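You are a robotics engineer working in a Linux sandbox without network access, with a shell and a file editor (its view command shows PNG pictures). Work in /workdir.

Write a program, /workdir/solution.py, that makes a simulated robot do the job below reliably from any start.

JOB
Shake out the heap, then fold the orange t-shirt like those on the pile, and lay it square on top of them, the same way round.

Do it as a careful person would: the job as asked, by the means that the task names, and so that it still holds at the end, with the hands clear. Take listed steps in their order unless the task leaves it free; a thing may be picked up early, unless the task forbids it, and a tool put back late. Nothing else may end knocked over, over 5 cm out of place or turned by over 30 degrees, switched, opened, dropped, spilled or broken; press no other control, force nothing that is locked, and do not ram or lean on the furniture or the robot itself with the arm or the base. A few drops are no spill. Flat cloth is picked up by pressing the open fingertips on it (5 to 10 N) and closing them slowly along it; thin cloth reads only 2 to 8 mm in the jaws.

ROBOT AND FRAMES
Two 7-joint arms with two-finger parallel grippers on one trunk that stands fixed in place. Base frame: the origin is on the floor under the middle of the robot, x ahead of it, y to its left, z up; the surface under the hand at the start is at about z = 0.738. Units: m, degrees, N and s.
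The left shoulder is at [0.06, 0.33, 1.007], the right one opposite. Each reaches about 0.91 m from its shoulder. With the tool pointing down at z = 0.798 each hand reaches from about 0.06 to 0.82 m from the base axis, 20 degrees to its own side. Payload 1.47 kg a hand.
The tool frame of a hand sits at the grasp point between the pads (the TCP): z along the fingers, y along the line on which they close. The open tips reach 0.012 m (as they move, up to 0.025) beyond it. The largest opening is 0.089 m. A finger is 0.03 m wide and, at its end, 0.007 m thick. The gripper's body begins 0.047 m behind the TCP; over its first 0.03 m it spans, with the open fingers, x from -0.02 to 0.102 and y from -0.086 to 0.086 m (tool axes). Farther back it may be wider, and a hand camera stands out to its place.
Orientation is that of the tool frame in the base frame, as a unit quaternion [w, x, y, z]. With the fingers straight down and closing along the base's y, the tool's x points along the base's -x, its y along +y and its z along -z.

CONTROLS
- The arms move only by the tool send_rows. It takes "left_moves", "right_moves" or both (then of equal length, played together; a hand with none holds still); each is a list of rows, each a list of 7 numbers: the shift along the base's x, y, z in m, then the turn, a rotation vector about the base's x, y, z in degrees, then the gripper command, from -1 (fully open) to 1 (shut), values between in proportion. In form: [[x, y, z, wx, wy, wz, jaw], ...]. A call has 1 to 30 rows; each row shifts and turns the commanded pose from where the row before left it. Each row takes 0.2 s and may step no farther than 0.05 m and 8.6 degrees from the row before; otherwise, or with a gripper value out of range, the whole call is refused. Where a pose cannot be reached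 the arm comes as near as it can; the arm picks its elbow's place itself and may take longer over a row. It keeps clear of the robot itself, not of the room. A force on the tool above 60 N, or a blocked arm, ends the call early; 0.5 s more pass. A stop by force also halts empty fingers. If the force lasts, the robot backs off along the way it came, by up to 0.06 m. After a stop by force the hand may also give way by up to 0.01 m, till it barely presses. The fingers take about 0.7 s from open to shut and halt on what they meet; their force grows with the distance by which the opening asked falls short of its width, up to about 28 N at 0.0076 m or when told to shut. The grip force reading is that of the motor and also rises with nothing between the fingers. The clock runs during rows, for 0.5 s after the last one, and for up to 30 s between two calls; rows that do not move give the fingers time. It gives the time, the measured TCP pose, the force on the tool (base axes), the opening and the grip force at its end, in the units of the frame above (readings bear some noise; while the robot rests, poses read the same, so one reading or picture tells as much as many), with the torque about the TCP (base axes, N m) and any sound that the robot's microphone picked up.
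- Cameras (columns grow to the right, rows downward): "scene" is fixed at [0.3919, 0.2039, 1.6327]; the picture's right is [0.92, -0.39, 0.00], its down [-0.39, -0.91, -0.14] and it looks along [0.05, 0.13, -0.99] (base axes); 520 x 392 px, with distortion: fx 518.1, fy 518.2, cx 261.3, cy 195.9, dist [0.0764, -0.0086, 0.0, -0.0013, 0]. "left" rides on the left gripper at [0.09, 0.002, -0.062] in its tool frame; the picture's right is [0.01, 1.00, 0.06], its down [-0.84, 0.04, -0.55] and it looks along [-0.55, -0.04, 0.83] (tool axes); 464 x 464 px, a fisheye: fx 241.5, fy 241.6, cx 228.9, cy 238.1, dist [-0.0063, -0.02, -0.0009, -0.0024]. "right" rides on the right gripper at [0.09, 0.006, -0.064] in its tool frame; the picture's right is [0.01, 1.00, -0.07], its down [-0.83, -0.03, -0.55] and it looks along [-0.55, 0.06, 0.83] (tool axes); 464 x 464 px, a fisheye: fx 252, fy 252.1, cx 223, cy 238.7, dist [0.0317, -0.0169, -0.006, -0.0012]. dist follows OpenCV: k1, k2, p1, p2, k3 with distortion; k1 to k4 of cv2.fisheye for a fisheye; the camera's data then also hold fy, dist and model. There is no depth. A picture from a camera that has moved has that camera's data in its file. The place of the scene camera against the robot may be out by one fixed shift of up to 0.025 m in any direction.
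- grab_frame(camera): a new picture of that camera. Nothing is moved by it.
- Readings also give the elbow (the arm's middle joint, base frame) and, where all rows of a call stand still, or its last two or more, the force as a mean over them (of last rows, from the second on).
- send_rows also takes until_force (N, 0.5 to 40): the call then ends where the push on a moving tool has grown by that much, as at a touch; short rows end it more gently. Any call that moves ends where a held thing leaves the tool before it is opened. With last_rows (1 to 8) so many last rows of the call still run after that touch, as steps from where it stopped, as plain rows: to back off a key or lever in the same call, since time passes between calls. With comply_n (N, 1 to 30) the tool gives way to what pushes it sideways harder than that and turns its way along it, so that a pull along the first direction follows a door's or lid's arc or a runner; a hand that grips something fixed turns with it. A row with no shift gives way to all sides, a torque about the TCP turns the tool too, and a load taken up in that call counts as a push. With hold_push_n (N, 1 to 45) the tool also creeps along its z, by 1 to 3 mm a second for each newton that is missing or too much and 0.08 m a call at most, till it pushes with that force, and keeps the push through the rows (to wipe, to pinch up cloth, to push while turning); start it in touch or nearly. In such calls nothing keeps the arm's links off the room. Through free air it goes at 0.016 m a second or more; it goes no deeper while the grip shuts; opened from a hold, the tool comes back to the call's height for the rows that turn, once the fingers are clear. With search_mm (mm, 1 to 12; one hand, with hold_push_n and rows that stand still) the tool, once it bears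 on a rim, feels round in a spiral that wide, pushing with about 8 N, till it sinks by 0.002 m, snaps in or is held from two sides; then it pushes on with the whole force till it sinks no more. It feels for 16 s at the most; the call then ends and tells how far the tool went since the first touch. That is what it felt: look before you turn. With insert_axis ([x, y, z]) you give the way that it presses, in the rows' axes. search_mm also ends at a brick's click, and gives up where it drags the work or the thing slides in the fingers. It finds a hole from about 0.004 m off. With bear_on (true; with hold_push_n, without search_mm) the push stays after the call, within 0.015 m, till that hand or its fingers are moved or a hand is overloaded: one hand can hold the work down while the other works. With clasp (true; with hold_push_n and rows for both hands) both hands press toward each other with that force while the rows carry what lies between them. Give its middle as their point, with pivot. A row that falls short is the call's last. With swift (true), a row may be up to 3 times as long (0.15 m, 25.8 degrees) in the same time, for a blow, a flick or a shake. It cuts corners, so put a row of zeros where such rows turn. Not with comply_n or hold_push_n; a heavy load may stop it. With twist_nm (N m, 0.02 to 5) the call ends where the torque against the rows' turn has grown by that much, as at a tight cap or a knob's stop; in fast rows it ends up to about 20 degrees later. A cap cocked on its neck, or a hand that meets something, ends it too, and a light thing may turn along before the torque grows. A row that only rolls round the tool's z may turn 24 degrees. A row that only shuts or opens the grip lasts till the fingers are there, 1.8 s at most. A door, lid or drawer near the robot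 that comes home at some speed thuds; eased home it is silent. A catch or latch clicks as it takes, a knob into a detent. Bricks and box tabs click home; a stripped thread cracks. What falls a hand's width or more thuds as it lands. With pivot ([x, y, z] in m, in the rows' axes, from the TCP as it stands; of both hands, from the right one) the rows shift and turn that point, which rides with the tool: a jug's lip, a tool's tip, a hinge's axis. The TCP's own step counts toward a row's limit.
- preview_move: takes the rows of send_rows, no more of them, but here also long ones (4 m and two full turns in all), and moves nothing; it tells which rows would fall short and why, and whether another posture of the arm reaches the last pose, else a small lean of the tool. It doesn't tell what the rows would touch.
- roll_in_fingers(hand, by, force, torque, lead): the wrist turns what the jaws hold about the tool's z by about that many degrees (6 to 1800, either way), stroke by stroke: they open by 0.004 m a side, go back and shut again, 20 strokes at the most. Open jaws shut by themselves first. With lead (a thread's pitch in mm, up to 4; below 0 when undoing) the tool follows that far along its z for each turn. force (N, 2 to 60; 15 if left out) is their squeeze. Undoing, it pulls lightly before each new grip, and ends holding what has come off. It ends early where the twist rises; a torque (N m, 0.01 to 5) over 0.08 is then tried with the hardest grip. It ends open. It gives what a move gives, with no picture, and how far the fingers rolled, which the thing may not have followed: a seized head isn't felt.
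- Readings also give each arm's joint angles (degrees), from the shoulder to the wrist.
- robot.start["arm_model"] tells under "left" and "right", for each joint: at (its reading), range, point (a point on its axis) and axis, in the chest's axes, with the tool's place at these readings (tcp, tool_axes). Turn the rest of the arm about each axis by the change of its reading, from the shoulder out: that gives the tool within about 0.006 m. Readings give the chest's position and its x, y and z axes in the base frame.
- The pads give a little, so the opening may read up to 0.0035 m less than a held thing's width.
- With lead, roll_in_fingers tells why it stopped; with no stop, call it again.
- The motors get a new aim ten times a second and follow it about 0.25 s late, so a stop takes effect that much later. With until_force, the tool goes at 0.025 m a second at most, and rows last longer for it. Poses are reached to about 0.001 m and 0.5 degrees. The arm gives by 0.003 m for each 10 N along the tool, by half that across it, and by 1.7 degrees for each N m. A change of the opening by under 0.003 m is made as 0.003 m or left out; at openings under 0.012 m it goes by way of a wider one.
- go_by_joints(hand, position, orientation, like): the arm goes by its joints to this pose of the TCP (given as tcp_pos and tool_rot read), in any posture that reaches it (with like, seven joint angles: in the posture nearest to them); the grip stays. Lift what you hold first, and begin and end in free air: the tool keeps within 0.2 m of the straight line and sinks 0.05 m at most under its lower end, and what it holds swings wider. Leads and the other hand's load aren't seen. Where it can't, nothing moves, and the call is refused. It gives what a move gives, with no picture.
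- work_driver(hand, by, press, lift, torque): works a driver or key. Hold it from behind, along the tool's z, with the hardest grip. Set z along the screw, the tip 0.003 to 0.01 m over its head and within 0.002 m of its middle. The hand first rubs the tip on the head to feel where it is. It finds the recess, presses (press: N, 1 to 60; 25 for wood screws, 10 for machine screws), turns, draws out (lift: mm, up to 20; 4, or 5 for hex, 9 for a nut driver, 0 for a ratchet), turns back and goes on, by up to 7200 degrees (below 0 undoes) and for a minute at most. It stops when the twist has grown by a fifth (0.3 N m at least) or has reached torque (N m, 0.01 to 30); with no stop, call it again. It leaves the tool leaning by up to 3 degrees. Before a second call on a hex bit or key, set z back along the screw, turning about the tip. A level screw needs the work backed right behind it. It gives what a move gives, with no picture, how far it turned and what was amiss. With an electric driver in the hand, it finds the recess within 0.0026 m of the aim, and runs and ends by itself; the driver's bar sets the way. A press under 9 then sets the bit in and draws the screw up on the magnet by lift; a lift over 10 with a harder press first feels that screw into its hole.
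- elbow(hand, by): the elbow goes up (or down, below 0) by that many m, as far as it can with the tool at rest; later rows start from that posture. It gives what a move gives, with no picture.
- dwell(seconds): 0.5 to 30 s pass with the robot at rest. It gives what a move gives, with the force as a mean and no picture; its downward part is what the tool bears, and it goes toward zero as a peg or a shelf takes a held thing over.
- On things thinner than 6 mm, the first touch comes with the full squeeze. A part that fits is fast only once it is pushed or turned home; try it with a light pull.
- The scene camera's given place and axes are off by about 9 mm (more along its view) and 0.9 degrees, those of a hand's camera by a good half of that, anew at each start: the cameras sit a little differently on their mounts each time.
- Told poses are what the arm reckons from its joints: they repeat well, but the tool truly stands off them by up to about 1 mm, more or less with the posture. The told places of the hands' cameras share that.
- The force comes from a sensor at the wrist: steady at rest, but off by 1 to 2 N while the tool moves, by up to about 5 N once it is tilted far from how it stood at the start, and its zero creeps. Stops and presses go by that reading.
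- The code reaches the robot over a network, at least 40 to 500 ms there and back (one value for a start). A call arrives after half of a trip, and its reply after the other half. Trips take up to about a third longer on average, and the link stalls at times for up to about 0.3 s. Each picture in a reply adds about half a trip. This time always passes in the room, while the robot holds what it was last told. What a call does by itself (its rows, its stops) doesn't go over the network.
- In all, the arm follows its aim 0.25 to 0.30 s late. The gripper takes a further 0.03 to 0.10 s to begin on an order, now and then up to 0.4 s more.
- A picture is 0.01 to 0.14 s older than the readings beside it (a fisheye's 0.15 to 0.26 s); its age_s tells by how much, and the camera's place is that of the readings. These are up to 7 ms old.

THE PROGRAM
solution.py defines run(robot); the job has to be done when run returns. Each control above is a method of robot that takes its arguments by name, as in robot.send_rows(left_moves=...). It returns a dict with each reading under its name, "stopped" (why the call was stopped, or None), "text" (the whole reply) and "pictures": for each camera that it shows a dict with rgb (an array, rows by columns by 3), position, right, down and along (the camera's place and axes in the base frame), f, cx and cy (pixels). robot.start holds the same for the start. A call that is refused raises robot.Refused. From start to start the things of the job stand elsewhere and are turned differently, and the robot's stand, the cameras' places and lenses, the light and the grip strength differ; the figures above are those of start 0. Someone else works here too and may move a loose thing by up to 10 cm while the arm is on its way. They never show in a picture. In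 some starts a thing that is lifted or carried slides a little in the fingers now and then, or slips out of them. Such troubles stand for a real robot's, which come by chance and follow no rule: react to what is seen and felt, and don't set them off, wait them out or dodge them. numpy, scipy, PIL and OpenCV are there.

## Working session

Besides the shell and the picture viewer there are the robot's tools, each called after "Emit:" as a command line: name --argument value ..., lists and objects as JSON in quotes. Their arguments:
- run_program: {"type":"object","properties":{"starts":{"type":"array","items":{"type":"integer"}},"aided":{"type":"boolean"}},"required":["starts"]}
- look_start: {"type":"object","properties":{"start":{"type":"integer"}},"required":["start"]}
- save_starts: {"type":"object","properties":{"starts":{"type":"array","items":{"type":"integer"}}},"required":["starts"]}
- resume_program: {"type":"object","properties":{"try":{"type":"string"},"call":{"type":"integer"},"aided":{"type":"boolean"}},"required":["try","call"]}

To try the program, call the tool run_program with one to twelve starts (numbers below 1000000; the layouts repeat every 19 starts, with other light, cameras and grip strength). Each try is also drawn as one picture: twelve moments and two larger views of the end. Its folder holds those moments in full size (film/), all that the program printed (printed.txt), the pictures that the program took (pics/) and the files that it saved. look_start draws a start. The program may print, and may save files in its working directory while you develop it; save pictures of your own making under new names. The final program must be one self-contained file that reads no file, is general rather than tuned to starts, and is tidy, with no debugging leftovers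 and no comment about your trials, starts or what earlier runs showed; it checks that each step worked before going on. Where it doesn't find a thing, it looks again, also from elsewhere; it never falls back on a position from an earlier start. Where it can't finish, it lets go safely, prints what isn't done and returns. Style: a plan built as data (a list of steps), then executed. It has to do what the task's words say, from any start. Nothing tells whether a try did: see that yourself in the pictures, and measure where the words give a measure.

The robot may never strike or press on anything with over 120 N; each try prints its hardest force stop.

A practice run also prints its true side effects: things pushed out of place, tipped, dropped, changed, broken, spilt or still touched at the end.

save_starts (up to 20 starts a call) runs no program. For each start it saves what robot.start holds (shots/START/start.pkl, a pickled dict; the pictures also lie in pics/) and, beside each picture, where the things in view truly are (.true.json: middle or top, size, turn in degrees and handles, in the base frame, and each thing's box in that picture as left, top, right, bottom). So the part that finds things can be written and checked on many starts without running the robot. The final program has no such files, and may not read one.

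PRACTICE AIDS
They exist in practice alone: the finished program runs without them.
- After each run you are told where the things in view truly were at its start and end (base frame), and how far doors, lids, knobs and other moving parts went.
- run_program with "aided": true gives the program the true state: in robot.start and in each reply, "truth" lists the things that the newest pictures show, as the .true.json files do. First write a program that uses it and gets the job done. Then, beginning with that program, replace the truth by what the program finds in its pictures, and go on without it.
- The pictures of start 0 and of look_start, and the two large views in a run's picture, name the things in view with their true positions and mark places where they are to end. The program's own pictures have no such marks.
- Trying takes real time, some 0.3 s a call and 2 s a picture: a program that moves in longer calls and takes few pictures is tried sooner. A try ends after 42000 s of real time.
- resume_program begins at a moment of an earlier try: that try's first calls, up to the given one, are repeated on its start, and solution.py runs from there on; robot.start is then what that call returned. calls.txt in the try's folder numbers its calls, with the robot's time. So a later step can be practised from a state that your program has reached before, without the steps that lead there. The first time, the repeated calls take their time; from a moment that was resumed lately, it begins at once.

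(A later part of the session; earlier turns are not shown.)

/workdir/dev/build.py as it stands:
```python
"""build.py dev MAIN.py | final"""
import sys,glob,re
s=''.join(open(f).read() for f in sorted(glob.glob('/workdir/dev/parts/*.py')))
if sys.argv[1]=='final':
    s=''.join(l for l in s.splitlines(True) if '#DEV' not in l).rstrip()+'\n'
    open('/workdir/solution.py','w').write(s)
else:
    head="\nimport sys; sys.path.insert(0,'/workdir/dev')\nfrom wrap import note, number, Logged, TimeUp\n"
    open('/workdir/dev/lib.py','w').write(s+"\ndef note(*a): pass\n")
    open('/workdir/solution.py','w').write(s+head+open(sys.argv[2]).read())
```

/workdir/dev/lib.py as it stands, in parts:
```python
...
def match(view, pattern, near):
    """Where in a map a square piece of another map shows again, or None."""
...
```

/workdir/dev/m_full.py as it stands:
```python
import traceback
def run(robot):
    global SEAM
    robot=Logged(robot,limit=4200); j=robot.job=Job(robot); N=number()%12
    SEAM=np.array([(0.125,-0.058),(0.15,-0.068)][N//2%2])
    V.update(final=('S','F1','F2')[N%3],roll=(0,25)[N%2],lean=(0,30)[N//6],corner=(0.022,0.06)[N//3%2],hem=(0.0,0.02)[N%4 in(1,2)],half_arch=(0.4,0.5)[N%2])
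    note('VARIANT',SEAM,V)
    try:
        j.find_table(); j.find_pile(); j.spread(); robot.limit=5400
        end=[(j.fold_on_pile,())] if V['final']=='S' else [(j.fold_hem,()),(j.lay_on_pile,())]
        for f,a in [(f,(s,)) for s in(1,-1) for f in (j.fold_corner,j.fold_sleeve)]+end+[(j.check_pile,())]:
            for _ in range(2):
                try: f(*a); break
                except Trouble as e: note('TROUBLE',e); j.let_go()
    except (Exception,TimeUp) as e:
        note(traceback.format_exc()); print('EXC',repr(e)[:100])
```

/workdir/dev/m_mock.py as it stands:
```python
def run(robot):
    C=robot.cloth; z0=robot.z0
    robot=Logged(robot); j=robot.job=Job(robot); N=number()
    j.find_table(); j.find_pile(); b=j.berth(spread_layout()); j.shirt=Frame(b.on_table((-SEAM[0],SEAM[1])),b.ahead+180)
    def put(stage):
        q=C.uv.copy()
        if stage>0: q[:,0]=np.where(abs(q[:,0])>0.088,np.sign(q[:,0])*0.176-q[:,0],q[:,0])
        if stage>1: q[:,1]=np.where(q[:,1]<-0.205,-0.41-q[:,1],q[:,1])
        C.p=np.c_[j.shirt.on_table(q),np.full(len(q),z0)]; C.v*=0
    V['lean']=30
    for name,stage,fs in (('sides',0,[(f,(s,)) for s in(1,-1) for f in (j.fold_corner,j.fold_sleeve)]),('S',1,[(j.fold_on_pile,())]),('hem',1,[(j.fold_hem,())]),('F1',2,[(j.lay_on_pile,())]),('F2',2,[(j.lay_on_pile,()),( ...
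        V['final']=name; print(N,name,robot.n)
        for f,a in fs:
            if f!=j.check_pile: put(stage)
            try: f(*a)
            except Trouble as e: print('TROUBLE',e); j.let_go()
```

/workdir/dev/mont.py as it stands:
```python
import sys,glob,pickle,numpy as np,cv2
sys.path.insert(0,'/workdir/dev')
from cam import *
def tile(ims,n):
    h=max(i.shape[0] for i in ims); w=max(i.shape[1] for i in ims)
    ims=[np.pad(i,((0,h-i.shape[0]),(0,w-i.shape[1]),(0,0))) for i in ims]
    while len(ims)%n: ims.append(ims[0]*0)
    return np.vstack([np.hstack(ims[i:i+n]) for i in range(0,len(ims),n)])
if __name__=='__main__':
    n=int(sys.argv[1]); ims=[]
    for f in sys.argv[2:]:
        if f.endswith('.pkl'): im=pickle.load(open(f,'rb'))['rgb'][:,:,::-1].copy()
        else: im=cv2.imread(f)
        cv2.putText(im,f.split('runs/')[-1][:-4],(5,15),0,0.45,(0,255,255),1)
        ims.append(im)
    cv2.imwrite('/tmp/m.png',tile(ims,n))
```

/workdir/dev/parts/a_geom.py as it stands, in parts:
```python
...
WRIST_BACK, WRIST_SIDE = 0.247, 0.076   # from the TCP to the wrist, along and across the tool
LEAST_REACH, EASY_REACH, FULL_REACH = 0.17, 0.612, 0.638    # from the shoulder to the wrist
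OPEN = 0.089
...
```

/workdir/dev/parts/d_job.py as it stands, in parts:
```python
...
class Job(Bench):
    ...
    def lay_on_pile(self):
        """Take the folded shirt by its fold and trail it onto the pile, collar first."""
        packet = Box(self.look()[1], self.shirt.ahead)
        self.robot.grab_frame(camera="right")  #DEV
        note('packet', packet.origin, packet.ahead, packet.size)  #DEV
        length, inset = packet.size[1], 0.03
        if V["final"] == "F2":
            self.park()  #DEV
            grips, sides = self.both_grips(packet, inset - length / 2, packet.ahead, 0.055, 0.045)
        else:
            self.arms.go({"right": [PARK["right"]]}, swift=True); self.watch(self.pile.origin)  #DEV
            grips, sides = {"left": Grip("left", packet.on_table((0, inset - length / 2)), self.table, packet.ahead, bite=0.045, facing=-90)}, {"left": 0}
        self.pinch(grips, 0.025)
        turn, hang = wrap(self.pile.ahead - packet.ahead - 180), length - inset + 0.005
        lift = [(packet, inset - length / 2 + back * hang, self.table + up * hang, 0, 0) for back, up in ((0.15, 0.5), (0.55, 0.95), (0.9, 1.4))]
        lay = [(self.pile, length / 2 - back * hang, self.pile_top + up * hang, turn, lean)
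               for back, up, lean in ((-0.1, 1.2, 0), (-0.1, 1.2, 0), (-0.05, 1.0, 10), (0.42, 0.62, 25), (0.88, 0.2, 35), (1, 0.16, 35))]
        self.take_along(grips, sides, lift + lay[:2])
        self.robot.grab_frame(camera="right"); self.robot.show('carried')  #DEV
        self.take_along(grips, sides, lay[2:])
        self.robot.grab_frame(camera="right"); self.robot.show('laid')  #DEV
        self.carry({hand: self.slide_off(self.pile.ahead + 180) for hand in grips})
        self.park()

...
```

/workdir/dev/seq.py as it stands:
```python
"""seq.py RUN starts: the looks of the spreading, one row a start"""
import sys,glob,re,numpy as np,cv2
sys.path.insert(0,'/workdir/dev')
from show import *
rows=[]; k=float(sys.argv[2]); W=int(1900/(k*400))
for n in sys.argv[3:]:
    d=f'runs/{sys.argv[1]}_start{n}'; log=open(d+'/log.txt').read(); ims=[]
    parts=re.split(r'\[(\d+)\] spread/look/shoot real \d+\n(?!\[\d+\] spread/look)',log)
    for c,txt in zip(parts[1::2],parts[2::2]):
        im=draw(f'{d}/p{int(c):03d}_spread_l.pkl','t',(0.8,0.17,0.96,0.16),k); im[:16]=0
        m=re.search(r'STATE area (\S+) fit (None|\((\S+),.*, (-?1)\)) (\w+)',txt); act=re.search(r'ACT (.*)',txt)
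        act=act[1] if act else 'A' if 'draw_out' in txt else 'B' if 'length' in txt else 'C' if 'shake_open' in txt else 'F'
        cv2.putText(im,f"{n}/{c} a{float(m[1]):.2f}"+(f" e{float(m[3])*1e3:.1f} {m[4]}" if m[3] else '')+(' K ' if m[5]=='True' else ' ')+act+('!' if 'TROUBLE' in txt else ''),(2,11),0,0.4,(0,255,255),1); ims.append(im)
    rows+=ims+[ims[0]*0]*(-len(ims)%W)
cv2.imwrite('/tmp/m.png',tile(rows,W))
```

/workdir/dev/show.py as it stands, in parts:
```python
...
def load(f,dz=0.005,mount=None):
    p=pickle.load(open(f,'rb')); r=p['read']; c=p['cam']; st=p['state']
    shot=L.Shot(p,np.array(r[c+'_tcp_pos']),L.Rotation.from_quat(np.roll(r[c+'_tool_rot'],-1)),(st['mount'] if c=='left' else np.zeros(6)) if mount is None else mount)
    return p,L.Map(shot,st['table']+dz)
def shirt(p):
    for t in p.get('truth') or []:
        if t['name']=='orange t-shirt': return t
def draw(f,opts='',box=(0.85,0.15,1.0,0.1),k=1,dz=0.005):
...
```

```bash
cd /workdir && sed -i 's/FULL_REACH = 0.17, 0.612/FULL_REACH = 0.13, 0.612/' dev/parts/a_geom.py && sed -i 's/self.pile_top + up \* hang, turn, lean)/self.pile_top + up * hang, turn, lean \/ len(grips))/' dev/parts/d_job.py && python3 dev/build.py dev dev/m_mock.py && (timeout 280 python3 dev/mock2.py 3 8 >/tmp/o1 2>&1 & timeout 280 python3 dev/mock2.py 6 10 > /tmp/o2 2>&1; wait); cat /tmp/o1 /tmp/o2 | grep -E 'MOCK|ok|TROUB|rror' | cut -c1-170;  python3 dev/build.py dev dev/m_full.py && (timeout 250 python3 dev/mock2.py 12 & timeout 250 python3 dev/mock2.py 13; wait) | cut -c1-150
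```

```text
MOCK: short 95 {'left': (0.006, array([0.277, 0.409, 0.791]), array([-27., -32.,   2., 181.,  34.,  27.,  30.]))}
3 ok 189 mount [ 0.0029  0.0024  0.0035  0.0027  0.0039 -0.0039] pile [0.409 0.03 ] 0.6 0.733
MOCK: short 92 {'left': (0.021, array([0.322, 0.418, 0.799]), array([  5., -30., -39., 181.,  10.,   4.,  37.]))}
8 ok 184 mount [-0.0009  0.0067  0.0024  0.0031 -0.0121 -0.0095] pile [0.492 0.043] -14.1 0.743
MOCK: short 123 {'left': (0.014, array([0.544, 0.074, 0.888]), array([ 10.,  12.,  20., 122., -24.,  33., 175.]))}
6 ok 190 mount [-0.0026  0.0046  0.0039  0.0032 -0.0029 -0.0057] pile [0.588 0.031] 39.6 0.742
MOCK: short 95 {'left': (0.007, array([0.261, 0.444, 0.801]), array([-35., -36.,  -9., 181.,  32.,  30.,  10.]))}
10 ok 186 mount [ 0.0014 -0.0029  0.0021 -0.0026  0.0015  0.009 ] pile [0.398 0.067] 21.4 0.741
MOCK: short 130 {'left': (0.008, array([0.351, 0.403, 0.819]), array([  4., -28., -40., 181., -28.,  -1.,  76.]))}
MOCK: short 146 {'left': (0.024, array([0.309, 0.009, 0.914]), array([ 175.,   42., -111.,  155.,   22.,   24.,  -49.]))}
13 ok 241 mount [-0.0014  0.0021  0.0018  0.0055  0.0032 -0.0011] pile [ 0.434 -0.008] -7.5 0.734
12 ok 293 mount [-0.0012 -0.0021 -0.001  -0.0066  0.0061 -0.0053] pile [0.549 0.015] 13.0 0.732
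```

```bash
cd /workdir && sed -i 's/FULL_REACH = 0.13, 0.612/FULL_REACH = 0.16, 0.612/' dev/parts/a_geom.py && python3 dev/build.py dev dev/m_full.py && python3 -c "import ast;ast.parse(open('solution.py').read())"
```

```text
(no output)
```

Emit:
run_program --starts '[12,13,14,15,16,17,18,19,20,21,22,23]' --aided true

```text
start 12: the program ran to its end; ended at 394 s after 207 calls; force stops 0; side effects: shop tee is still touched; picture: runs/009_start12/film.png
truly, at the start (base frame, m): orange t-shirt middle [0.467, 0.289, 0.756], its own corners (two of the hem, then the upper outer ends) [[0.436, 0.22, 0.733], [0.388, 0.262, 0.733], [0.397, 0.366, 0.733], [0.503, 0.205, 0.733]], the middle of its top edge [0.482, 0.363, 0.742], 24% lying open; folded orange t-shirt middle [0.549, 0.015, 0.762]; folded orange t-shirt middle [0.553, 0.023, 0.742]
truly, at the end (base frame, m): orange t-shirt middle [0.455, 0.467, 0.739], its own corners (two of the hem, then the upper outer ends) [[0.652, 0.631, 0.734], [0.645, 0.31, 0.739], [0.335, 0.22, 0.733], [0.385, 0.684, 0.741]], the middle of its top edge [0.458, 0.448, 0.734], 70% lying open; folded orange t-shirt middle [0.553, 0.023, 0.742]; folded orange t-shirt middle [0.549, 0.015, 0.762]
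EXC TimeUp()

start 13: the program ran to its end; ended at 373 s after 196 calls; force stops 0; side effects: none; picture: runs/009_start13/film.png
truly, at the start (base frame, m): orange t-shirt middle [0.466, 0.354, 0.769], its own corners (two of the hem, then the upper outer ends) [[0.457, 0.31, 0.736], [0.439, 0.361, 0.736], [0.458, 0.47, 0.735], [0.522, 0.313, 0.735]], the middle of its top edge [0.467, 0.384, 0.791], 19% lying open; folded orange t-shirt middle [0.434, -0.008, 0.764]; folded orange t-shirt middle [0.441, -0.002, 0.744]
truly, at the end (base frame, m): orange t-shirt middle [0.443, 0.582, 0.746], its own corners (two of the hem, then the upper outer ends) [[0.555, 0.795, 0.74], [0.445, 0.559, 0.736], [0.38, 0.31, 0.74], [0.42, 0.778, 0.738]], the middle of its top edge [0.385, 0.529, 0.736], 37% lying open; folded orange t-shirt middle [0.434, -0.008, 0.764]; folded orange t-shirt middle [0.441, -0.002, 0.744]
EXC TimeUp()

start 14: the program ran to its end; ended at 446 s after 197 calls; force stops 0; side effects: none; picture: runs/009_start14/film.png
truly, at the start (base frame, m): orange t-shirt middle [0.469, 0.378, 0.769], its own corners (two of the hem, then the upper outer ends) [[0.471, 0.32, 0.742], [0.448, 0.371, 0.742], [0.454, 0.463, 0.742], [0.537, 0.335, 0.741]], the middle of its top edge [0.463, 0.446, 0.759], 20% lying open; folded orange t-shirt middle [0.428, 0.065, 0.77]; folded orange t-shirt middle [0.431, 0.073, 0.75]
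truly, at the end (base frame, m): orange t-shirt middle [0.37, 0.499, 0.746], its own corners (two of the hem, then the upper outer ends) [[0.289, 0.778, 0.747], [0.479, 0.54, 0.761], [0.285, 0.275, 0.758], [0.572, 0.592, 0.746]], the middle of its top edge [0.447, 0.359, 0.742], 60% lying open; folded orange t-shirt middle [0.428, 0.065, 0.77]; folded orange t-shirt middle [0.431, 0.073, 0.75]
EXC TimeUp()

start 15: the program ran to its end; ended at 444 s after 228 calls; force stops 0; side effects: shop tee is still touched; picture: runs/009_start15/film.png
truly, at the start (base frame, m): orange t-shirt middle [0.455, 0.41, 0.783], its own corners (two of the hem, then the upper outer ends) [[0.46, 0.34, 0.751], [0.467, 0.38, 0.751], [0.39, 0.461, 0.751], [0.563, 0.403, 0.751]], the middle of its top edge [0.421, 0.462, 0.766], 20% lying open; folded orange t-shirt middle [0.417, 0.167, 0.779]; folded orange t-shirt middle [0.424, 0.172, 0.76]
truly, at the end (base frame, m): orange t-shirt middle [0.416, 0.54, 1.025], its own corners (two of the hem, then the upper outer ends) [[0.367, 0.254, 1.095], [0.433, 0.489, 0.929], [0.48, 0.809, 1.102], [0.386, 0.439, 0.841]], the middle of its top edge [0.437, 0.674, 0.938], 16% lying open; folded orange t-shirt middle [0.417, 0.167, 0.779]; folded orange t-shirt middle [0.424, 0.172, 0.76]
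EXC TimeUp()

start 16: the program ran to its end; ended at 226 s after 137 calls; force stops 0; side effects: none; picture: runs/009_start16/film.png
truly, at the start (base frame, m): orange t-shirt middle [0.525, 0.361, 0.773], its own corners (two of the hem, then the upper outer ends) [[0.616, 0.449, 0.751], [0.565, 0.444, 0.751], [0.468, 0.474, 0.75], [0.59, 0.294, 0.75]], the middle of its top edge [0.433, 0.371, 0.755], 24% lying open; folded orange t-shirt middle [0.522, 0.034, 0.779]; folded orange t-shirt middle [0.525, 0.042, 0.759]
truly, at the end (base frame, m): orange t-shirt middle [0.555, 0.053, 0.806], its own corners (two of the hem, then the upper outer ends) [[0.56, 0.061, 0.797], [0.584, 0.027, 0.79], [0.613, 0.039, 0.789], [0.575, 0.16, 0.752]], the middle of its top edge [0.639, 0.057, 0.781], 27% lying open

start 17: the program ran to its end; ended at 416 s after 219 calls; force stops 0; side effects: none; picture: runs/009_start17/film.png
truly, at the start (base frame, m): orange t-shirt middle [0.458, 0.369, 0.769], its own corners (two of the hem, then the upper outer ends) [[0.526, 0.392, 0.74], [0.466, 0.396, 0.761], [0.397, 0.441, 0.739], [0.541, 0.305, 0.739]], the middle of its top edge [0.394, 0.385, 0.742], 18% lying open; folded orange t-shirt middle [0.501, 0.124, 0.767]; folded orange t-shirt middle [0.507, 0.131, 0.748]
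truly, at the end (base frame, m): orange t-shirt middle [0.49, 0.299, 0.758], its own corners (two of the hem, then the upper outer ends) [[0.575, 0.319, 0.774], [0.47, 0.383, 0.74], [0.536, 0.343, 0.739], [0.263, 0.267, 0.743]], the middle of its top edge [0.506, 0.257, 0.768], 25% lying open; folded orange t-shirt middle [0.501, 0.125, 0.767]; folded orange t-shirt middle [0.507, 0.131, 0.748]
EXC TimeUp()

start 18: the program ran to its end; ended at 230 s after 142 calls; force stops 0; side effects: none; picture: runs/009_start18/film.png
truly, at the start (base frame, m): orange t-shirt middle [0.487, 0.341, 0.777], its own corners (two of the hem, then the upper outer ends) [[0.566, 0.341, 0.747], [0.494, 0.336, 0.747], [0.443, 0.442, 0.747], [0.537, 0.261, 0.747]], the middle of its top edge [0.405, 0.368, 0.751], 20% lying open; folded orange t-shirt middle [0.469, -0.024, 0.775]; folded orange t-shirt middle [0.475, -0.02, 0.755]
truly, at the end (base frame, m): orange t-shirt middle [0.484, -0.02, 0.797], its own corners (two of the hem, then the upper outer ends) [[0.52, 0.067, 0.747], [0.562, -0.11, 0.781], [0.477, -0.052, 0.799], [0.423, 0.103, 0.749]], the middle of its top edge [0.539, -0.033, 0.805], 30% lying open

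start 19: the program ran to its end; ended at 421 s after 207 calls; force stops 0; side effects: shop tee is still touched; picture: runs/009_start19/film.png
truly, at the start (base frame, m): orange t-shirt middle [0.524, 0.34, 0.77], its own corners (two of the hem, then the upper outer ends) [[0.446, 0.345, 0.74], [0.518, 0.346, 0.74], [0.562, 0.237, 0.739], [0.479, 0.423, 0.739]], the middle of its top edge [0.605, 0.308, 0.743], 21% lying open; folded orange t-shirt middle [0.486, 0.068, 0.768]; folded orange t-shirt middle [0.489, 0.075, 0.748]
truly, at the end (base frame, m): orange t-shirt middle [0.477, 0.398, 0.973], its own corners (two of the hem, then the upper outer ends) [[0.483, 0.558, 0.747], [0.482, 0.244, 0.769], [0.431, 0.184, 1.07], [0.444, 0.565, 1.081]], the middle of its top edge [0.505, 0.389, 1.065], 17% lying open; folded orange t-shirt middle [0.486, 0.068, 0.768]; folded orange t-shirt middle [0.489, 0.075, 0.748]
EXC TimeUp()

start 20: the program ran to its end; ended at 343 s after 184 calls; force stops 0; side effects: none; picture: runs/009_start20/film.png
truly, at the start (base frame, m): orange t-shirt middle [0.48, 0.391, 0.784], its own corners (two of the hem, then the upper outer ends) [[0.473, 0.347, 0.751], [0.453, 0.398, 0.751], [0.471, 0.507, 0.75], [0.537, 0.351, 0.75]], the middle of its top edge [0.481, 0.421, 0.806], 19% lying open; folded orange t-shirt middle [0.44, 0.143, 0.779]; folded orange t-shirt middle [0.445, 0.149, 0.759]
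truly, at the end (base frame, m): orange t-shirt middle [0.44, 0.127, 0.795], its own corners (two of the hem, then the upper outer ends) [[0.471, 0.263, 0.778], [0.496, 0.043, 0.751], [0.54, 0.048, 0.77], [0.503, 0.168, 0.803]], the middle of its top edge [0.533, 0.137, 0.791], 33% lying open

start 21: the program ran to its end; ended at 411 s after 214 calls; force stops 0; side effects: shop tee is still touched; picture: runs/009_start21/film.png
truly, at the start (base frame, m): orange t-shirt middle [0.425, 0.317, 0.777], its own corners (two of the hem, then the upper outer ends) [[0.487, 0.31, 0.751], [0.462, 0.292, 0.751], [0.425, 0.234, 0.751], [0.423, 0.4, 0.751]], the middle of its top edge [0.373, 0.266, 0.764], 22% lying open; folded orange t-shirt middle [0.44, 0.075, 0.779]; folded orange t-shirt middle [0.442, 0.083, 0.759]
truly, at the end (base frame, m): orange t-shirt middle [0.498, 0.777, 0.768], its own corners (two of the hem, then the upper outer ends) [[0.571, 0.878, 0.752], [0.58, 0.845, 0.751], [0.495, 0.835, 0.751], [0.484, 0.716, 0.751]], the middle of its top edge [0.551, 0.649, 0.752], 31% lying open
EXC TimeUp()

start 22: the program ran to its end; ended at 308 s after 182 calls; force stops 0; side effects: none; picture: runs/009_start22/film.png
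truly, at the start (base frame, m): orange t-shirt middle [0.424, 0.315, 0.768], its own corners (two of the hem, then the upper outer ends) [[0.399, 0.257, 0.734], [0.407, 0.298, 0.734], [0.48, 0.309, 0.734], [0.466, 0.228, 0.734]], the middle of its top edge [0.431, 0.382, 0.734], 19% lying open; folded orange t-shirt middle [0.409, 0.03, 0.762]; folded orange t-shirt middle [0.414, 0.036, 0.743]
truly, at the end (base frame, m): orange t-shirt middle [0.437, 0.023, 0.795], its own corners (two of the hem, then the upper outer ends) [[0.453, 0.136, 0.778], [0.414, 0.038, 0.772], [0.483, 0.032, 0.779], [0.478, 0.003, 0.782]], the middle of its top edge [0.504, 0.037, 0.778], 23% lying open

start 23: the program ran to its end; ended at 486 s after 217 calls; force stops 0; side effects: shop tee is still touched; picture: runs/009_start23/film.png
truly, at the start (base frame, m): orange t-shirt middle [0.437, 0.426, 0.769], its own corners (two of the hem, then the upper outer ends) [[0.447, 0.373, 0.74], [0.42, 0.418, 0.74], [0.44, 0.478, 0.739], [0.518, 0.372, 0.739]], the middle of its top edge [0.443, 0.486, 0.764], 19% lying open; folded orange t-shirt middle [0.418, 0.063, 0.768]; folded orange t-shirt middle [0.422, 0.07, 0.748]
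truly, at the end (base frame, m): orange t-shirt middle [0.447, 0.785, 0.762], its own corners (two of the hem, then the upper outer ends) [[0.406, 0.573, 0.739], [0.374, 0.811, 0.743], [0.382, 0.959, 0.739], [0.415, 0.727, 0.739]], the middle of its top edge [0.496, 0.839, 0.74], 31% lying open
EXC TimeUp()
```

```bash
cd /workdir; for n in $(seq 12 23); do echo $n $(grep -E '^(ACT|TROUBLE)' runs/009_start$n/log.txt | sed 's/ACT //; s/TROUBLE the fingers closed on nothing/miss/; s/TROUBLE the cloth slipped from the fingers/slip/' | tr '\n' ' '); done; python3 dev/seq.py 009 0.52 12 13 14
```

```text
12 A slip A A A A slip A A B A B A B A A B A B B
13 A slip A B B A A A slip A B A B A B A B A
14 A A B A B A B A B A B C B C B
15 A A B A B A B B A A B A B A slip A B A slip A B
16 A B C
17 A B A A B A A B A A B A B A A B slip A B
18 A B C miss
19 A B A B A B A B C B C B C B C
20 A slip A A B A B C
21 A B slip A B A B A B A B A B A B A B A slip A
22 A B B A A B C
23 A B A B A A B A B A A A A A B A B slip A slip A
```

View /tmp/m.png

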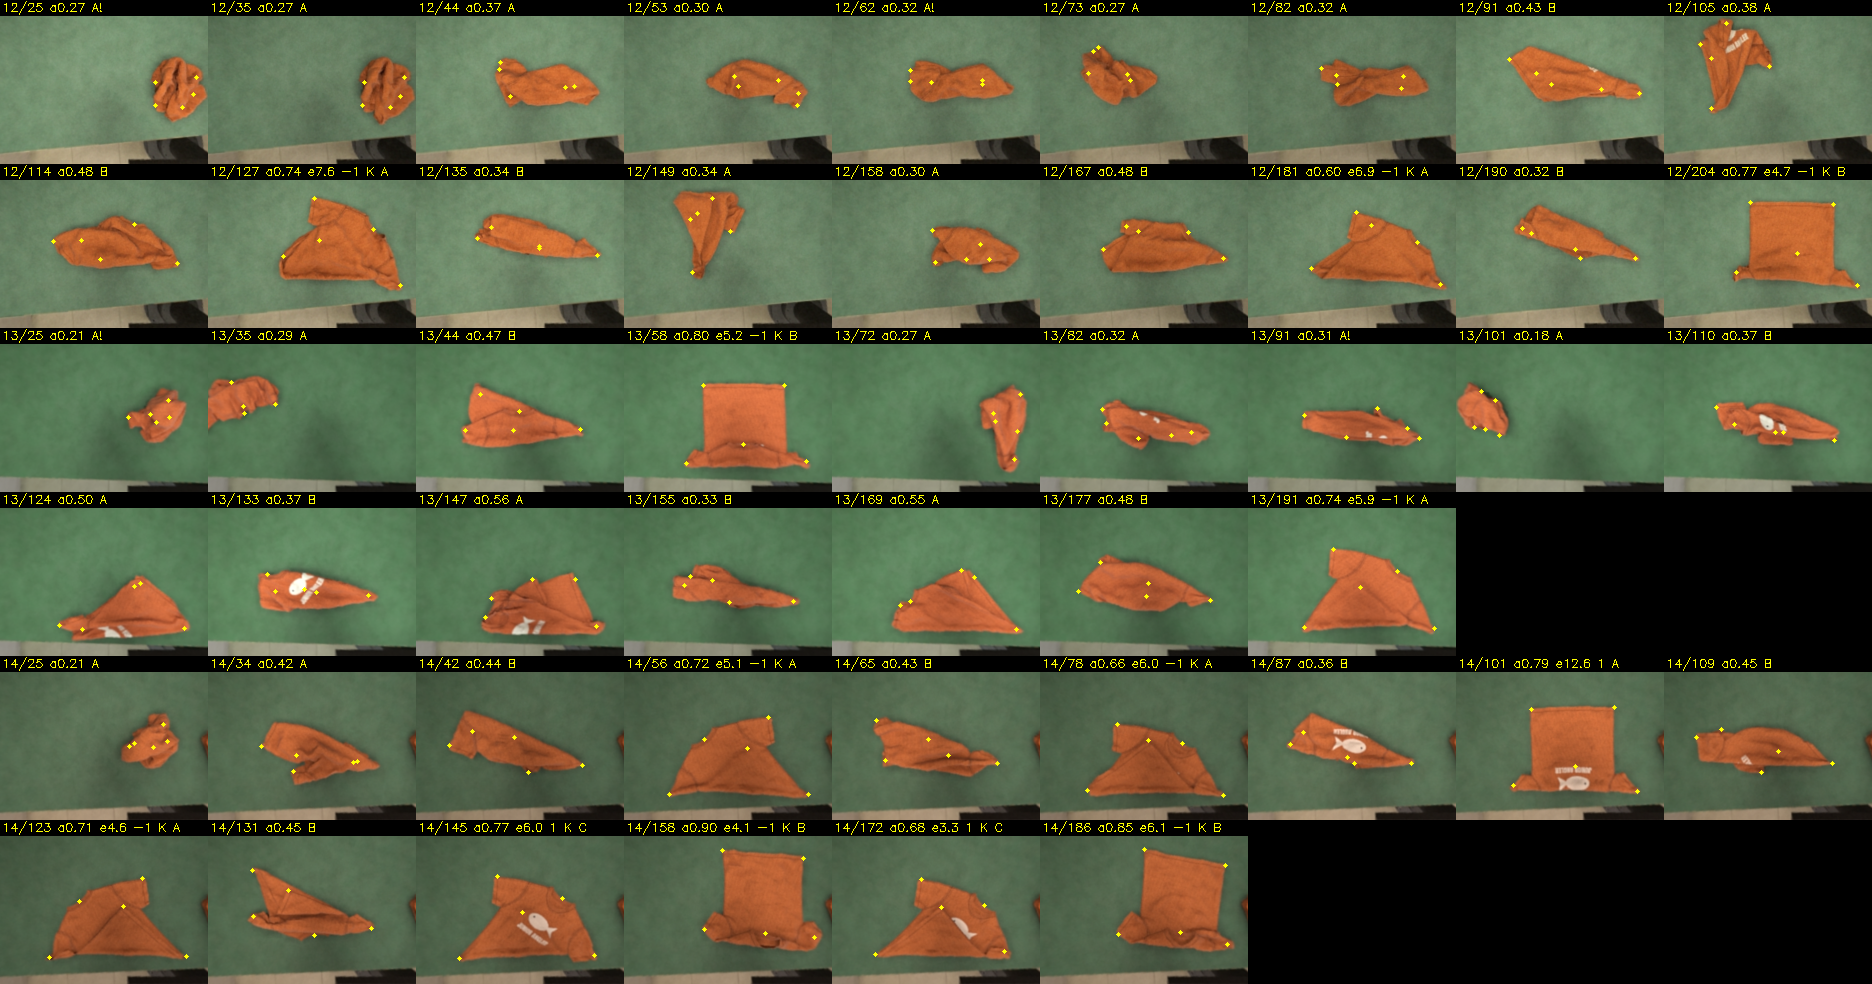

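```bash
cd /workdir && python3 dev/seq.py 009 0.47 15 17 19 21 23
```

```text
(no output)
```

View /tmp/m.png

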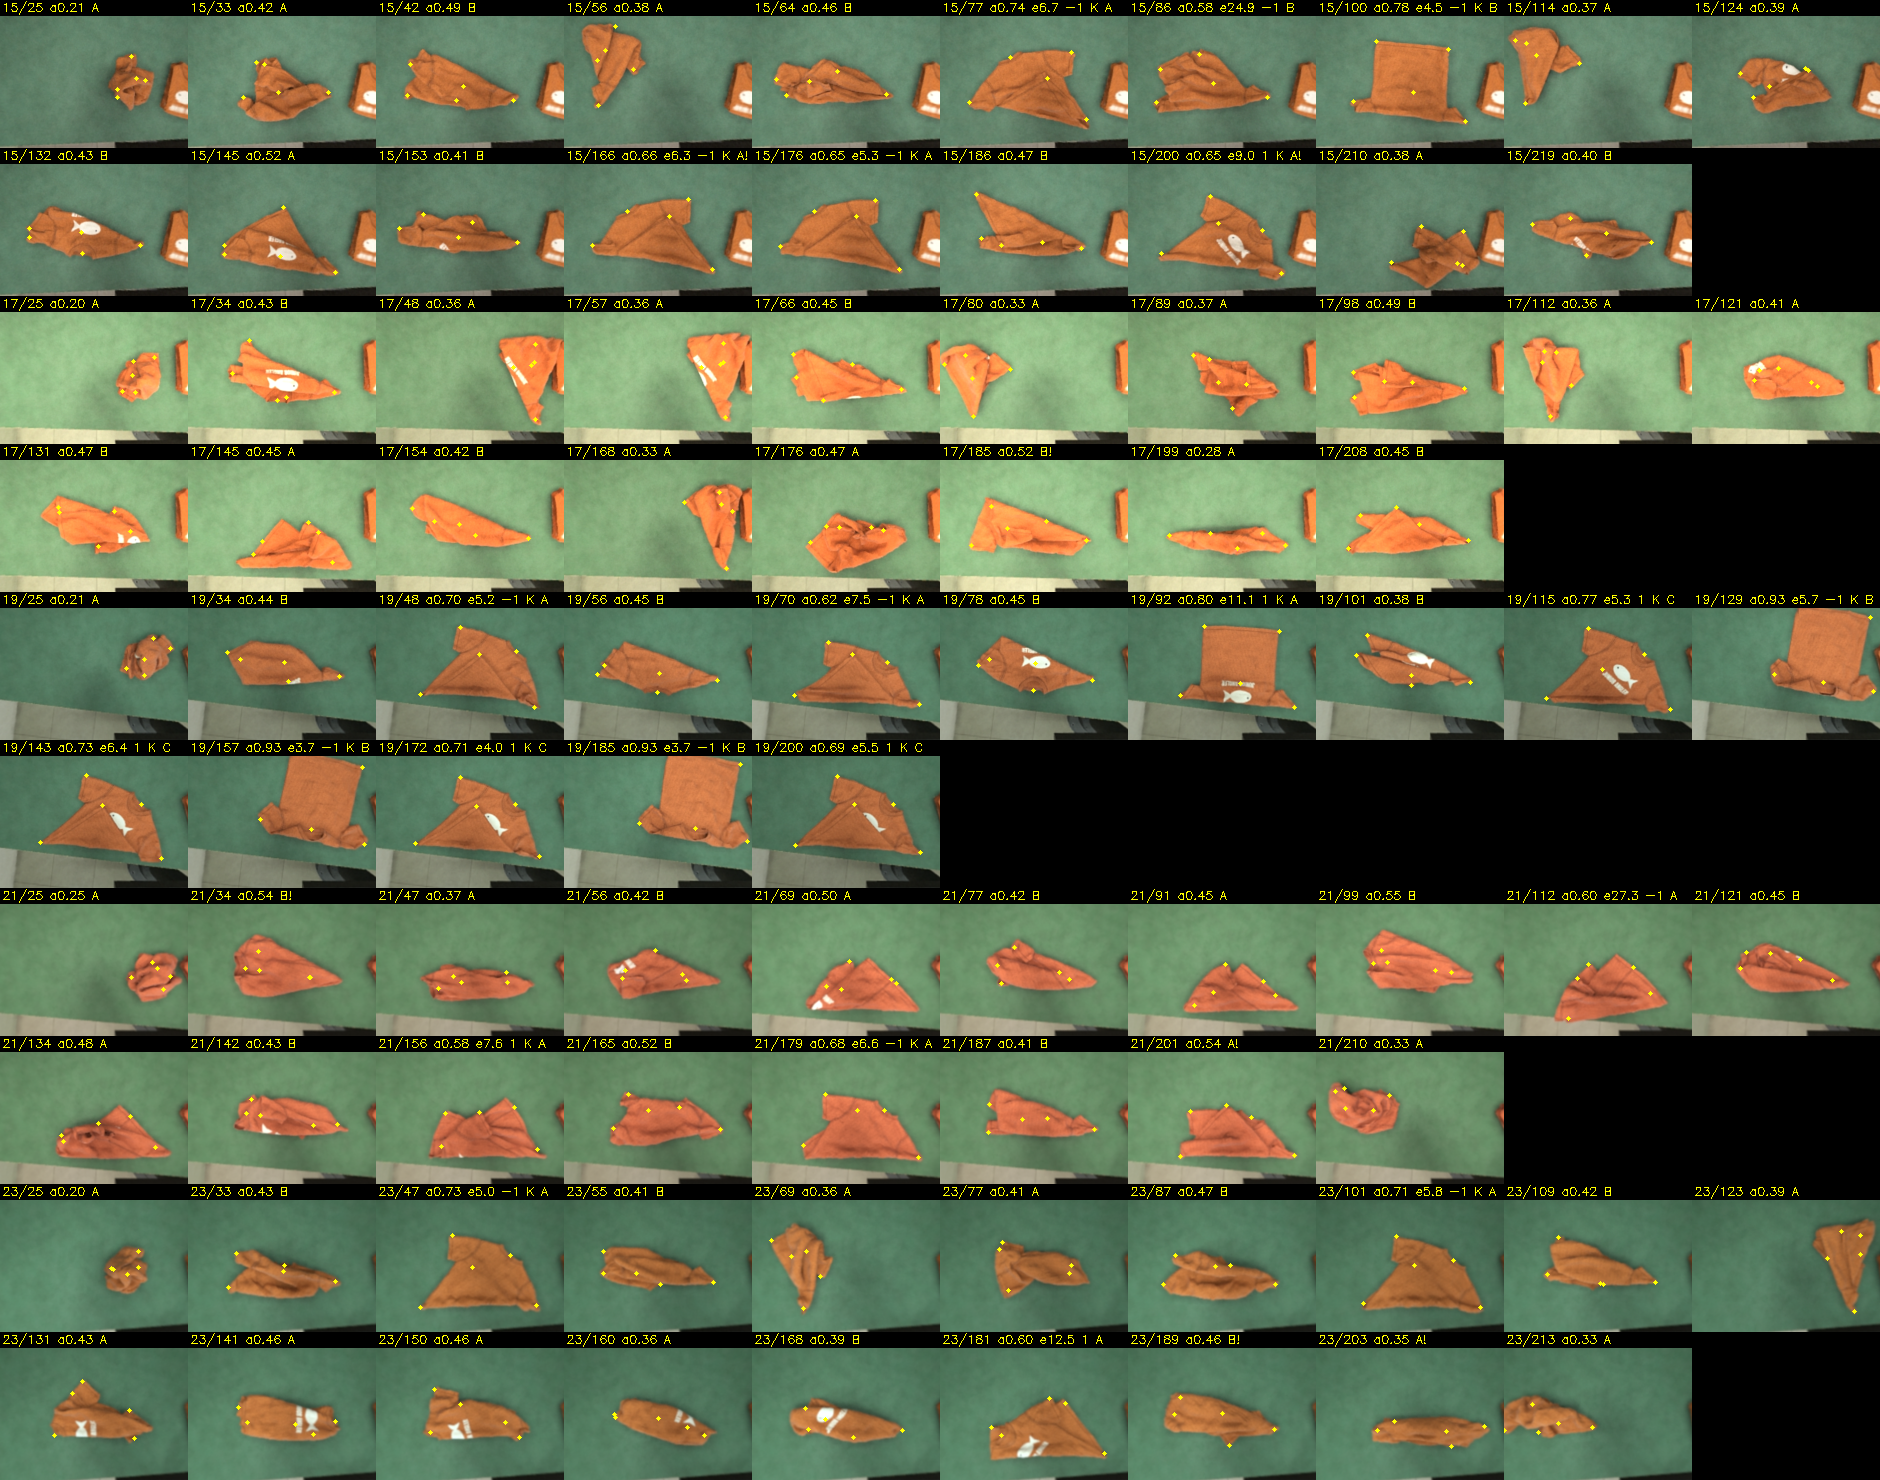

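```bash
cd /workdir && cat > dev/t_slip.py <<'E'
import re,sys,glob
for d in sorted(glob.glob(f'runs/{sys.argv[1]}_start*')):
    L=open(d+'/log.txt').read().split('\n'); out=[]
    for i,l in enumerate(L):
        if l.startswith('span'):
            w=lambda s: '/'.join(str(round(float(x)*1e3,1)) for x in re.findall(r' w(\S+) ',s))
            F=re.findall(r'F\[\S+, (\S+),',L[i-1]); st=re.search(r't=\S+ (.{0,14})',L[i-1])[1]
            out.append(f"{re.match(r'.(.*?)]',L[i-1])[1]}: {w(L[i-2])}>{w(L[i-1])} {float(l.split()[1]):.2f} F{F[-1]}"+(' LOST' if min(float(x) for x in re.findall(r' w(\S+) ',L[i-1]))<5e-4 else '')+(' ns' if st.startswith(' l:') else ''))
    print(d[5:],' | '.join(out))
E
python3 dev/t_slip.py 009; python3 dev/t_slip.py 006 | head -6; grep -B2 -h 'TROUBLE the cloth' runs/009_start{12,13,15,20}/log.txt | grep -v TROUBLE | sed 's/q\[.*//' | cut -c1-200; grep -h '^\[100\]' runs/009_start12/log.txt | cut -c1-700
```

```text
[30] spread/draw_out/pinch real 18 t=43.7  l:[0.3435, 0.3004, 0.7633] F[2.0, -0.7, 6.3] w0.0061 
[31] spread/draw_out/carry real 22 t=45.1 stopped in row 3 (left hand): the held thing left the tool; the commanded pose is now the  l:[0.351, 0.3252, 1.0499] F[0.1, 0.1, 0.3] w0.0 
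--
[67] spread/draw_out/pinch real 20 t=112.8  l:[0.4918, 0.6487, 0.7621] F[-0.1, -2.1, 6.3] w0.0064 
[68] spread/draw_out/carry real 36 t=114.8 stopped in row 7 (left hand): the held thing left the tool; the commanded pose is now the  l:[0.5147, 0.7189, 1.1561] F[0.1, 0.4, 0.5] w0.0 
--
[30] spread/draw_out/pinch real 19 t=43.1  l:[0.4521, 0.4673, 0.7636] F[0.3, -2.2, 5.3] w0.0078 
[31] spread/draw_out/carry real 90 t=47.9 stopped in row 20 (left hand): the held thing left the tool; the commanded pose is now the l:[0.452, 0.6771, 1.1387] F[0.0, -0.3, 0.3] w0.0 
--
[96] spread/draw_out/pinch real 17 t=178.5  l:[0.4462, 0.735, 0.7647] F[-0.4, -2.4, 6.4] w0.0078 
[97] spread/draw_out/carry real 60 t=181.9 stopped in row 15 (left hand): the held thing left the tool; the commanded pose is now the l:[0.4775, 0.8512, 1.1739] F[-2.0, 4.3, -9.0] w0.0 
--
[171] spread/draw_out/pinch real 15 t=336.3  l:[0.3618, 0.8234, 0.779] F[1.8, -1.2, 6.6] w0.007 
[172] spread/draw_out/carry real 17 t=337.7 stopped in row 3 (left hand): the held thing left the tool; the commanded pose is now the  l:[0.3632, 0.8253, 1.0592] F[-0.1, 0.2, -0.5] w0.0 
--
[205] spread/draw_out/pinch real 15 t=403.2  l:[0.2626, 0.3327, 0.7789] F[1.9, 1.3, 6.0] w0.0067 
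[206] spread/draw_out/carry real 37 t=405.4 stopped in row 6 (left hand): the held thing left the tool; the commanded pose is now the  l:[0.4031, 0.6764, 1.2124] F[-0.3, -0.4, -0.3] w0.0 
--
[30] spread/draw_out/pinch real 21 t=47.5  l:[0.4675, 0.504, 0.7776] F[-0.5, -2.5, 6.9] w0.0071 
[31] spread/draw_out/carry real 71 t=51.3 stopped in row 16 (left hand): the held thing left the tool; the commanded pose is now the l:[0.485, 0.8408, 1.2049] F[2.0, 4.5, -9.7] w0.0 
[100] spread/shake_open real 47 t=173.1 stopped in row 6 (right hand): the held thing left the tool; the commanded pose is now the l:[0.4819, 0.7257, 1.1046] F[0.4, 0.5, 0.2] w0.0035 q[-35, 24, -12, 63, 5, 94, 42] r:[0.436, 0.1897, 1.1025] F[0.4, 0.3, 0.1] w0.0 q[51, 28, 0, 61, 8, 82, -44]Traceback (most recent call last):
  File "/workdir/dev/t_slip.py", line 8, in <module>
    out.append(f"{re.match(r'.(.*?)]',L[i-1])[1]}: {w(L[i-2])}>{w(L[i-1])} {float(l.split()[1]):.2f} F{F[-1]}"+(' LOST' if min(float(x) for x in re.findall(r' w(\S+) ',L[i-1]))<5e-4 else '')+(' ns' if st.startswith(' l:') else ''))
                                                                ~^^^^^^^^
  File "/workdir/dev/t_slip.py", line 6, in <lambda>
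    w=lambda s: '/'.join(str(round(float(x)*1e3,1)) for x in re.findall(r' w(\S+) ',s))
                ~~~~~~~~^^^^^^^^^^^^^^^^^^^^^^^^^^^^^^^^^^^^^^^^^^^^^^^^^^^^^^^^^^^^^^^
  File "/workdir/dev/t_slip.py", line 6, in <genexpr>
    w=lambda s: '/'.join(str(round(float(x)*1e3,1)) for x in re.findall(r' w(\S+) ',s))
                                   ~~~~~^^^
ValueError: could not convert string to float: 'as'
Traceback (most recent call last):
  File "/workdir/dev/t_slip.py", line 8, in <module>
    out.append(f"{re.match(r'.(.*?)]',L[i-1])[1]}: {w(L[i-2])}>{w(L[i-1])} {float(l.split()[1]):.2f} F{F[-1]}"+(' LOST' if min(float(x) for x in re.findall(r' w(\S+) ',L[i-1]))<5e-4 else '')+(' ns' if st.startswith(' l:') else ''))
                                                                ~^^^^^^^^
  File "/workdir/dev/t_slip.py", line 6, in <lambda>
    w=lambda s: '/'.join(str(round(float(x)*1e3,1)) for x in re.findall(r' w(\S+) ',s))
                ~~~~~~~~^^^^^^^^^^^^^^^^^^^^^^^^^^^^^^^^^^^^^^^^^^^^^^^^^^^^^^^^^^^^^^^
  File "/workdir/dev/t_slip.py", line 6, in <genexpr>
    w=lambda s: '/'.join(str(round(float(x)*1e3,1)) for x in re.findall(r' w(\S+) ',s))
                                   ~~~~~^^^
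ValueError: could not convert string to float: 'as'
```

```bash
cd /workdir && sed -i 's/ w(\\S+) / w([-0-9.e]+) /g' dev/t_slip.py && python3 dev/t_slip.py 009; python3 dev/t_slip.py 006 | head -5
```

```text
009_start12 100: 3.5/7.7>3.5/0.0 0.51 F0.3 LOST | 122: 1.9/3.2>1.9/3.2 0.47 F3.2 | 144: 6.1/6.7>6.1/0.0 0.43 F0.1 LOST | 175: 1.9/8.3>1.9/8.3 0.46 F2.6 | 199: 7.2/6.7>7.2/6.7 0.43 F3.2
009_start13 53: 6.3/6.7>6.3/6.3 0.43 F3.4 | 67: 0.7/6.3>0.0/6.3 0.53 F0.1 LOST | 119: 3.3/6.3>3.3/6.3 0.43 F3.9 | 142: 3.0/7.0>3.0/7.0 0.42 F3.5 | 164: 4.1/4.1>4.1/4.1 0.44 F3.3 | 186: 3.0/5.6>3.0/5.6 0.48 F2.9
009_start14 51: 3.2/5.3>3.2/5.3 0.51 F3.3 | 73: 4.8/4.4>4.8/4.4 0.50 F2.6 | 96: 6.8/4.4>6.8/4.4 0.48 F3.2 | 118: 3.6/4.8>2.4/4.4 0.53 F3.6 | 140: 3.2/4.4>3.2/4.4 0.51 F3.0 | 153: 2.7/3.2>2.7/3.2 0.34 F3.2 | 167: 4.1/4.8>4.1/4.8 0.50 F3.7 | 181: 2.7/3.6>2.7/3.6 0.34 F3.3 | 195: 2.7/6.0>2.7/6.0 0.51 F3.6
009_start15 51: 3.5/6.4>3.5/0.0 0.50 F0.3 LOST | 72: 3.5/3.5>3.5/3.5 0.51 F3.7 | 95: 3.5/3.8>3.5/3.8 0.48 F3.6 | 109: 2.6/6.4>2.6/0.0 0.53 F0.4 LOST | 140: 3.2/3.5>3.2/3.5 0.48 F3.9 | 161: 3.5/3.5>3.5/3.5 0.52 F3.7 | 195: 4.5/6.7>4.5/7.0 0.47 F3.1 | 228: 6.7/3.8>6.7/3.8 0.46 F3.3
009_start16 41: 3.2/3.5>3.2/3.5 0.53 F3.4 | 54: 4.0/2.9>4.0/2.9 0.28 F3.1
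009_start17 43: 0.0/4.7>0.0/4.7 0.58 F-0.2 LOST ns | 75: 2.7/4.7>2.7/0.0 0.55 F-0.1 LOST | 107: 3.5/5.5>3.5/0.0 0.49 F-0.3 LOST | 140: 2.5/6.0>2.5/4.7 0.48 F3.0 | 163: 4.7/3.5>0.0/3.5 0.58 F-0.2 LOST ns | 194: 4.0/2.7>4.0/2.7 0.52 F2.4 | 217: 5.5/4.5>0.0/4.5 0.51 F0.1 LOST
009_start18 42: 3.3/3.9>3.3/3.9 0.52 F4.4 | 55: 2.7/2.7>2.7/2.7 0.34 F4.1
009_start19 43: 2.3/4.9>2.3/4.9 0.52 F2.2 | 65: 3.5/4.1>3.5/4.1 0.51 F3.3 | 87: 3.5/3.5>3.5/3.5 0.48 F3.1 | 110: 3.5/6.1>3.5/6.1 0.50 F3.0 | 124: 2.9/4.1>2.9/4.1 0.32 F2.8 | 138: 3.2/6.1>3.2/6.1 0.51 F3.3 | 152: 2.9/3.5>2.9/3.5 0.32 F2.6 | 166: 4.1/4.3>4.1/4.3 0.52 F2.7 | 180: 2.9/3.5>2.9/3.5 0.33 F3.7 | 194: 3.2/3.5>3.2/3.5 0.52 F3.6
009_start20 62: 3.7/2.8>3.7/2.8 0.46 F3.2 | 84: 3.1/5.3>3.1/4.0 0.50 F2.3 | 98: 2.8/3.1>2.8/3.1 0.28 F3.1
009_start21 42: 3.4/3.4>3.4/3.4 0.47 F3.1 | 64: 2.7/3.4>2.7/3.4 0.45 F2.5 | 86: 4.6/3.4>4.6/3.4 0.44 F2.2 | 107: 2.3/2.7>2.3/2.7 0.45 F3.5 | 129: 2.3/3.4>2.3/3.4 0.46 F3.0 | 151: 2.7/3.0>2.7/3.0 0.46 F2.8 | 174: 3.4/4.2>3.4/4.2 0.46 F2.7 | 196: 4.2/4.6>4.2/4.6 0.46 F2.9
009_start22 43: 4.9/4.1>4.3/4.1 0.48 F3.2 | 57: 1.7/4.9>1.7/0.0 0.52 F-0.3 LOST | 87: 5.2/4.9>5.2/3.2 0.51 F2.8 | 100: 3.2/2.3>3.2/2.3 0.34 F3.2
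009_start23 42: 4.2/6.1>4.2/6.1 0.50 F2.5 | 64: 3.0/5.3>3.0/0.0 0.48 F0.0 LOST | 96: 1.9/4.9>1.9/4.9 0.50 F2.3 | 118: 4.2/5.3>0.0/5.3 0.49 F-0.6 LOST | 176: 2.7/2.3>2.7/2.3 0.48 F2.2 | 198: 2.7/3.0>2.7/3.0 0.48 F2.1
006_start0 49: 3.6/3.6>3.6/3.6 0.51 F2.8 | 73: 3.6/3.6>3.6/3.6 0.53 F3.0 | 97: 3.6/3.2>3.6/3.2 0.54 F3.3 | 120: 4.9/3.6>4.9/3.6 0.52 F2.3 | 135: 2.9/2.9>2.9/2.9 0.28 F3.0 | 150: 3.2/3.2>3.2/3.2 0.27 F2.6
006_start1 41: 4.4/5.2>4.4/5.2 0.47 F2.7 | 63: 3.6/5.2>3.6/5.2 0.52 F3.2 | 85: 3.6/4.8>3.6/4.8 0.52 F3.0 | 109: 4.0/5.2>4.0/5.2 0.51 F3.0 | 133: 5.2/4.0>5.2/4.0 0.49 F2.9 | 156: 3.2/3.6>3.2/3.6 0.53 F3.4 | 178: 3.6/4.0>3.6/4.0 0.53 F3.1 | 201: 6.0/4.0>6.0/4.0 0.49 F3.1
006_start10 51: 3.7/5.3>3.7/5.3 0.49 F2.1 | 67: 4.0/2.8>4.0/2.8 0.28 F2.9 | 82: 3.1/3.1>3.1/3.1 0.27 F3.0
006_start11 51: 3.8/4.6>3.8/4.6 0.54 F3.3 | 73: 3.5/3.2>3.5/3.2 0.54 F3.9 | 97: 3.5/4.6>3.5/4.6 0.51 F3.5 | 120: 3.5/4.6>3.5/4.6 0.53 F3.5 | 143: 4.9/3.5>4.9/3.5 0.51 F3.5 | 165: 4.6/3.8>4.6/3.8 0.53 F4.1 | 189: 3.5/4.6>3.5/4.6 0.54 F3.9
006_start2 69: 3.1/4.4>3.1/4.4 0.52 F2.8 | 92: 3.7/4.1>3.7/4.1 0.53 F2.9 | 114: 3.7/4.4>3.7/4.4 0.53 F3.2 | 136: 4.4/4.8>4.4/4.8 0.53 F2.9 | 158: 3.1/4.1>3.1/4.1 0.54 F3.8 | 181: 3.7/4.1>3.7/4.1 0.53 F3.1
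```

```bash
cd /workdir && grep -h VARIANT runs/009_start{16,18,20,22}/log.txt; cat > dev/folds.py <<'E'
"""folds.py RUN k starts: the fold stages from above, one row a start"""
import sys,glob,re,numpy as np,cv2
sys.path.insert(0,'/workdir/dev')
from show import *
k=float(sys.argv[2]); rows=[]
for n in sys.argv[3:]:
    ims=[]
    for f in sorted(glob.glob(f'runs/{sys.argv[1]}_start{n}/p*_l.pkl')):
        if re.search('find_|spread',f): continue
        p=pickle.load(open(f,'rb')); z=p['read']['left_tcp_pos'][2]
        if 'check' in f and z>0.97:
            o=p['state']['pile'][0]; im=draw(f,'tp',(o[0]+0.18,o[0]-0.18,o[1]+0.18,o[1]-0.18),k*0.54/0.36,0.045)
        elif z>1.24:
            c=np.array(shirt(p)['neck']) if not ims else c; im=draw(f,'t',(c[0]+0.49,c[0]-0.05,c[1]+0.25,c[1]-0.29),k)
        else: continue
        ims.append(cv2.resize(im,(int(270*k),)*2))
    if ims: rows.append(ims)
W=max(map(len,rows)); cv2.imwrite('/tmp/m.png',tile([i for r in rows for i in r[:-1]+[r[0]*0]*(W-len(r))+r[-1:]],W))
E
python3 dev/folds.py 009 1 16 18 20 22
```

```text
VARIANT [ 0.125 -0.058] {'roll': 0, 'lean': 0, 'corner': 0.06, 'hem': 0.0, 'crease': 0.09, 'final': 'F1', 'half_lean': 30, 'half_arch': 0.4, 'tug': True}
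VARIANT [ 0.15  -0.068] {'roll': 0, 'lean': 30, 'corner': 0.022, 'hem': 0.02, 'crease': 0.09, 'final': 'S', 'half_lean': 30, 'half_arch': 0.4, 'tug': True}
VARIANT [ 0.125 -0.058] {'roll': 0, 'lean': 30, 'corner': 0.022, 'hem': 0.0, 'crease': 0.09, 'final': 'F2', 'half_lean': 30, 'half_arch': 0.4, 'tug': True}
VARIANT [ 0.15  -0.068] {'roll': 0, 'lean': 30, 'corner': 0.06, 'hem': 0.02, 'crease': 0.09, 'final': 'F1', 'half_lean': 30, 'half_arch': 0.4, 'tug': True}
```

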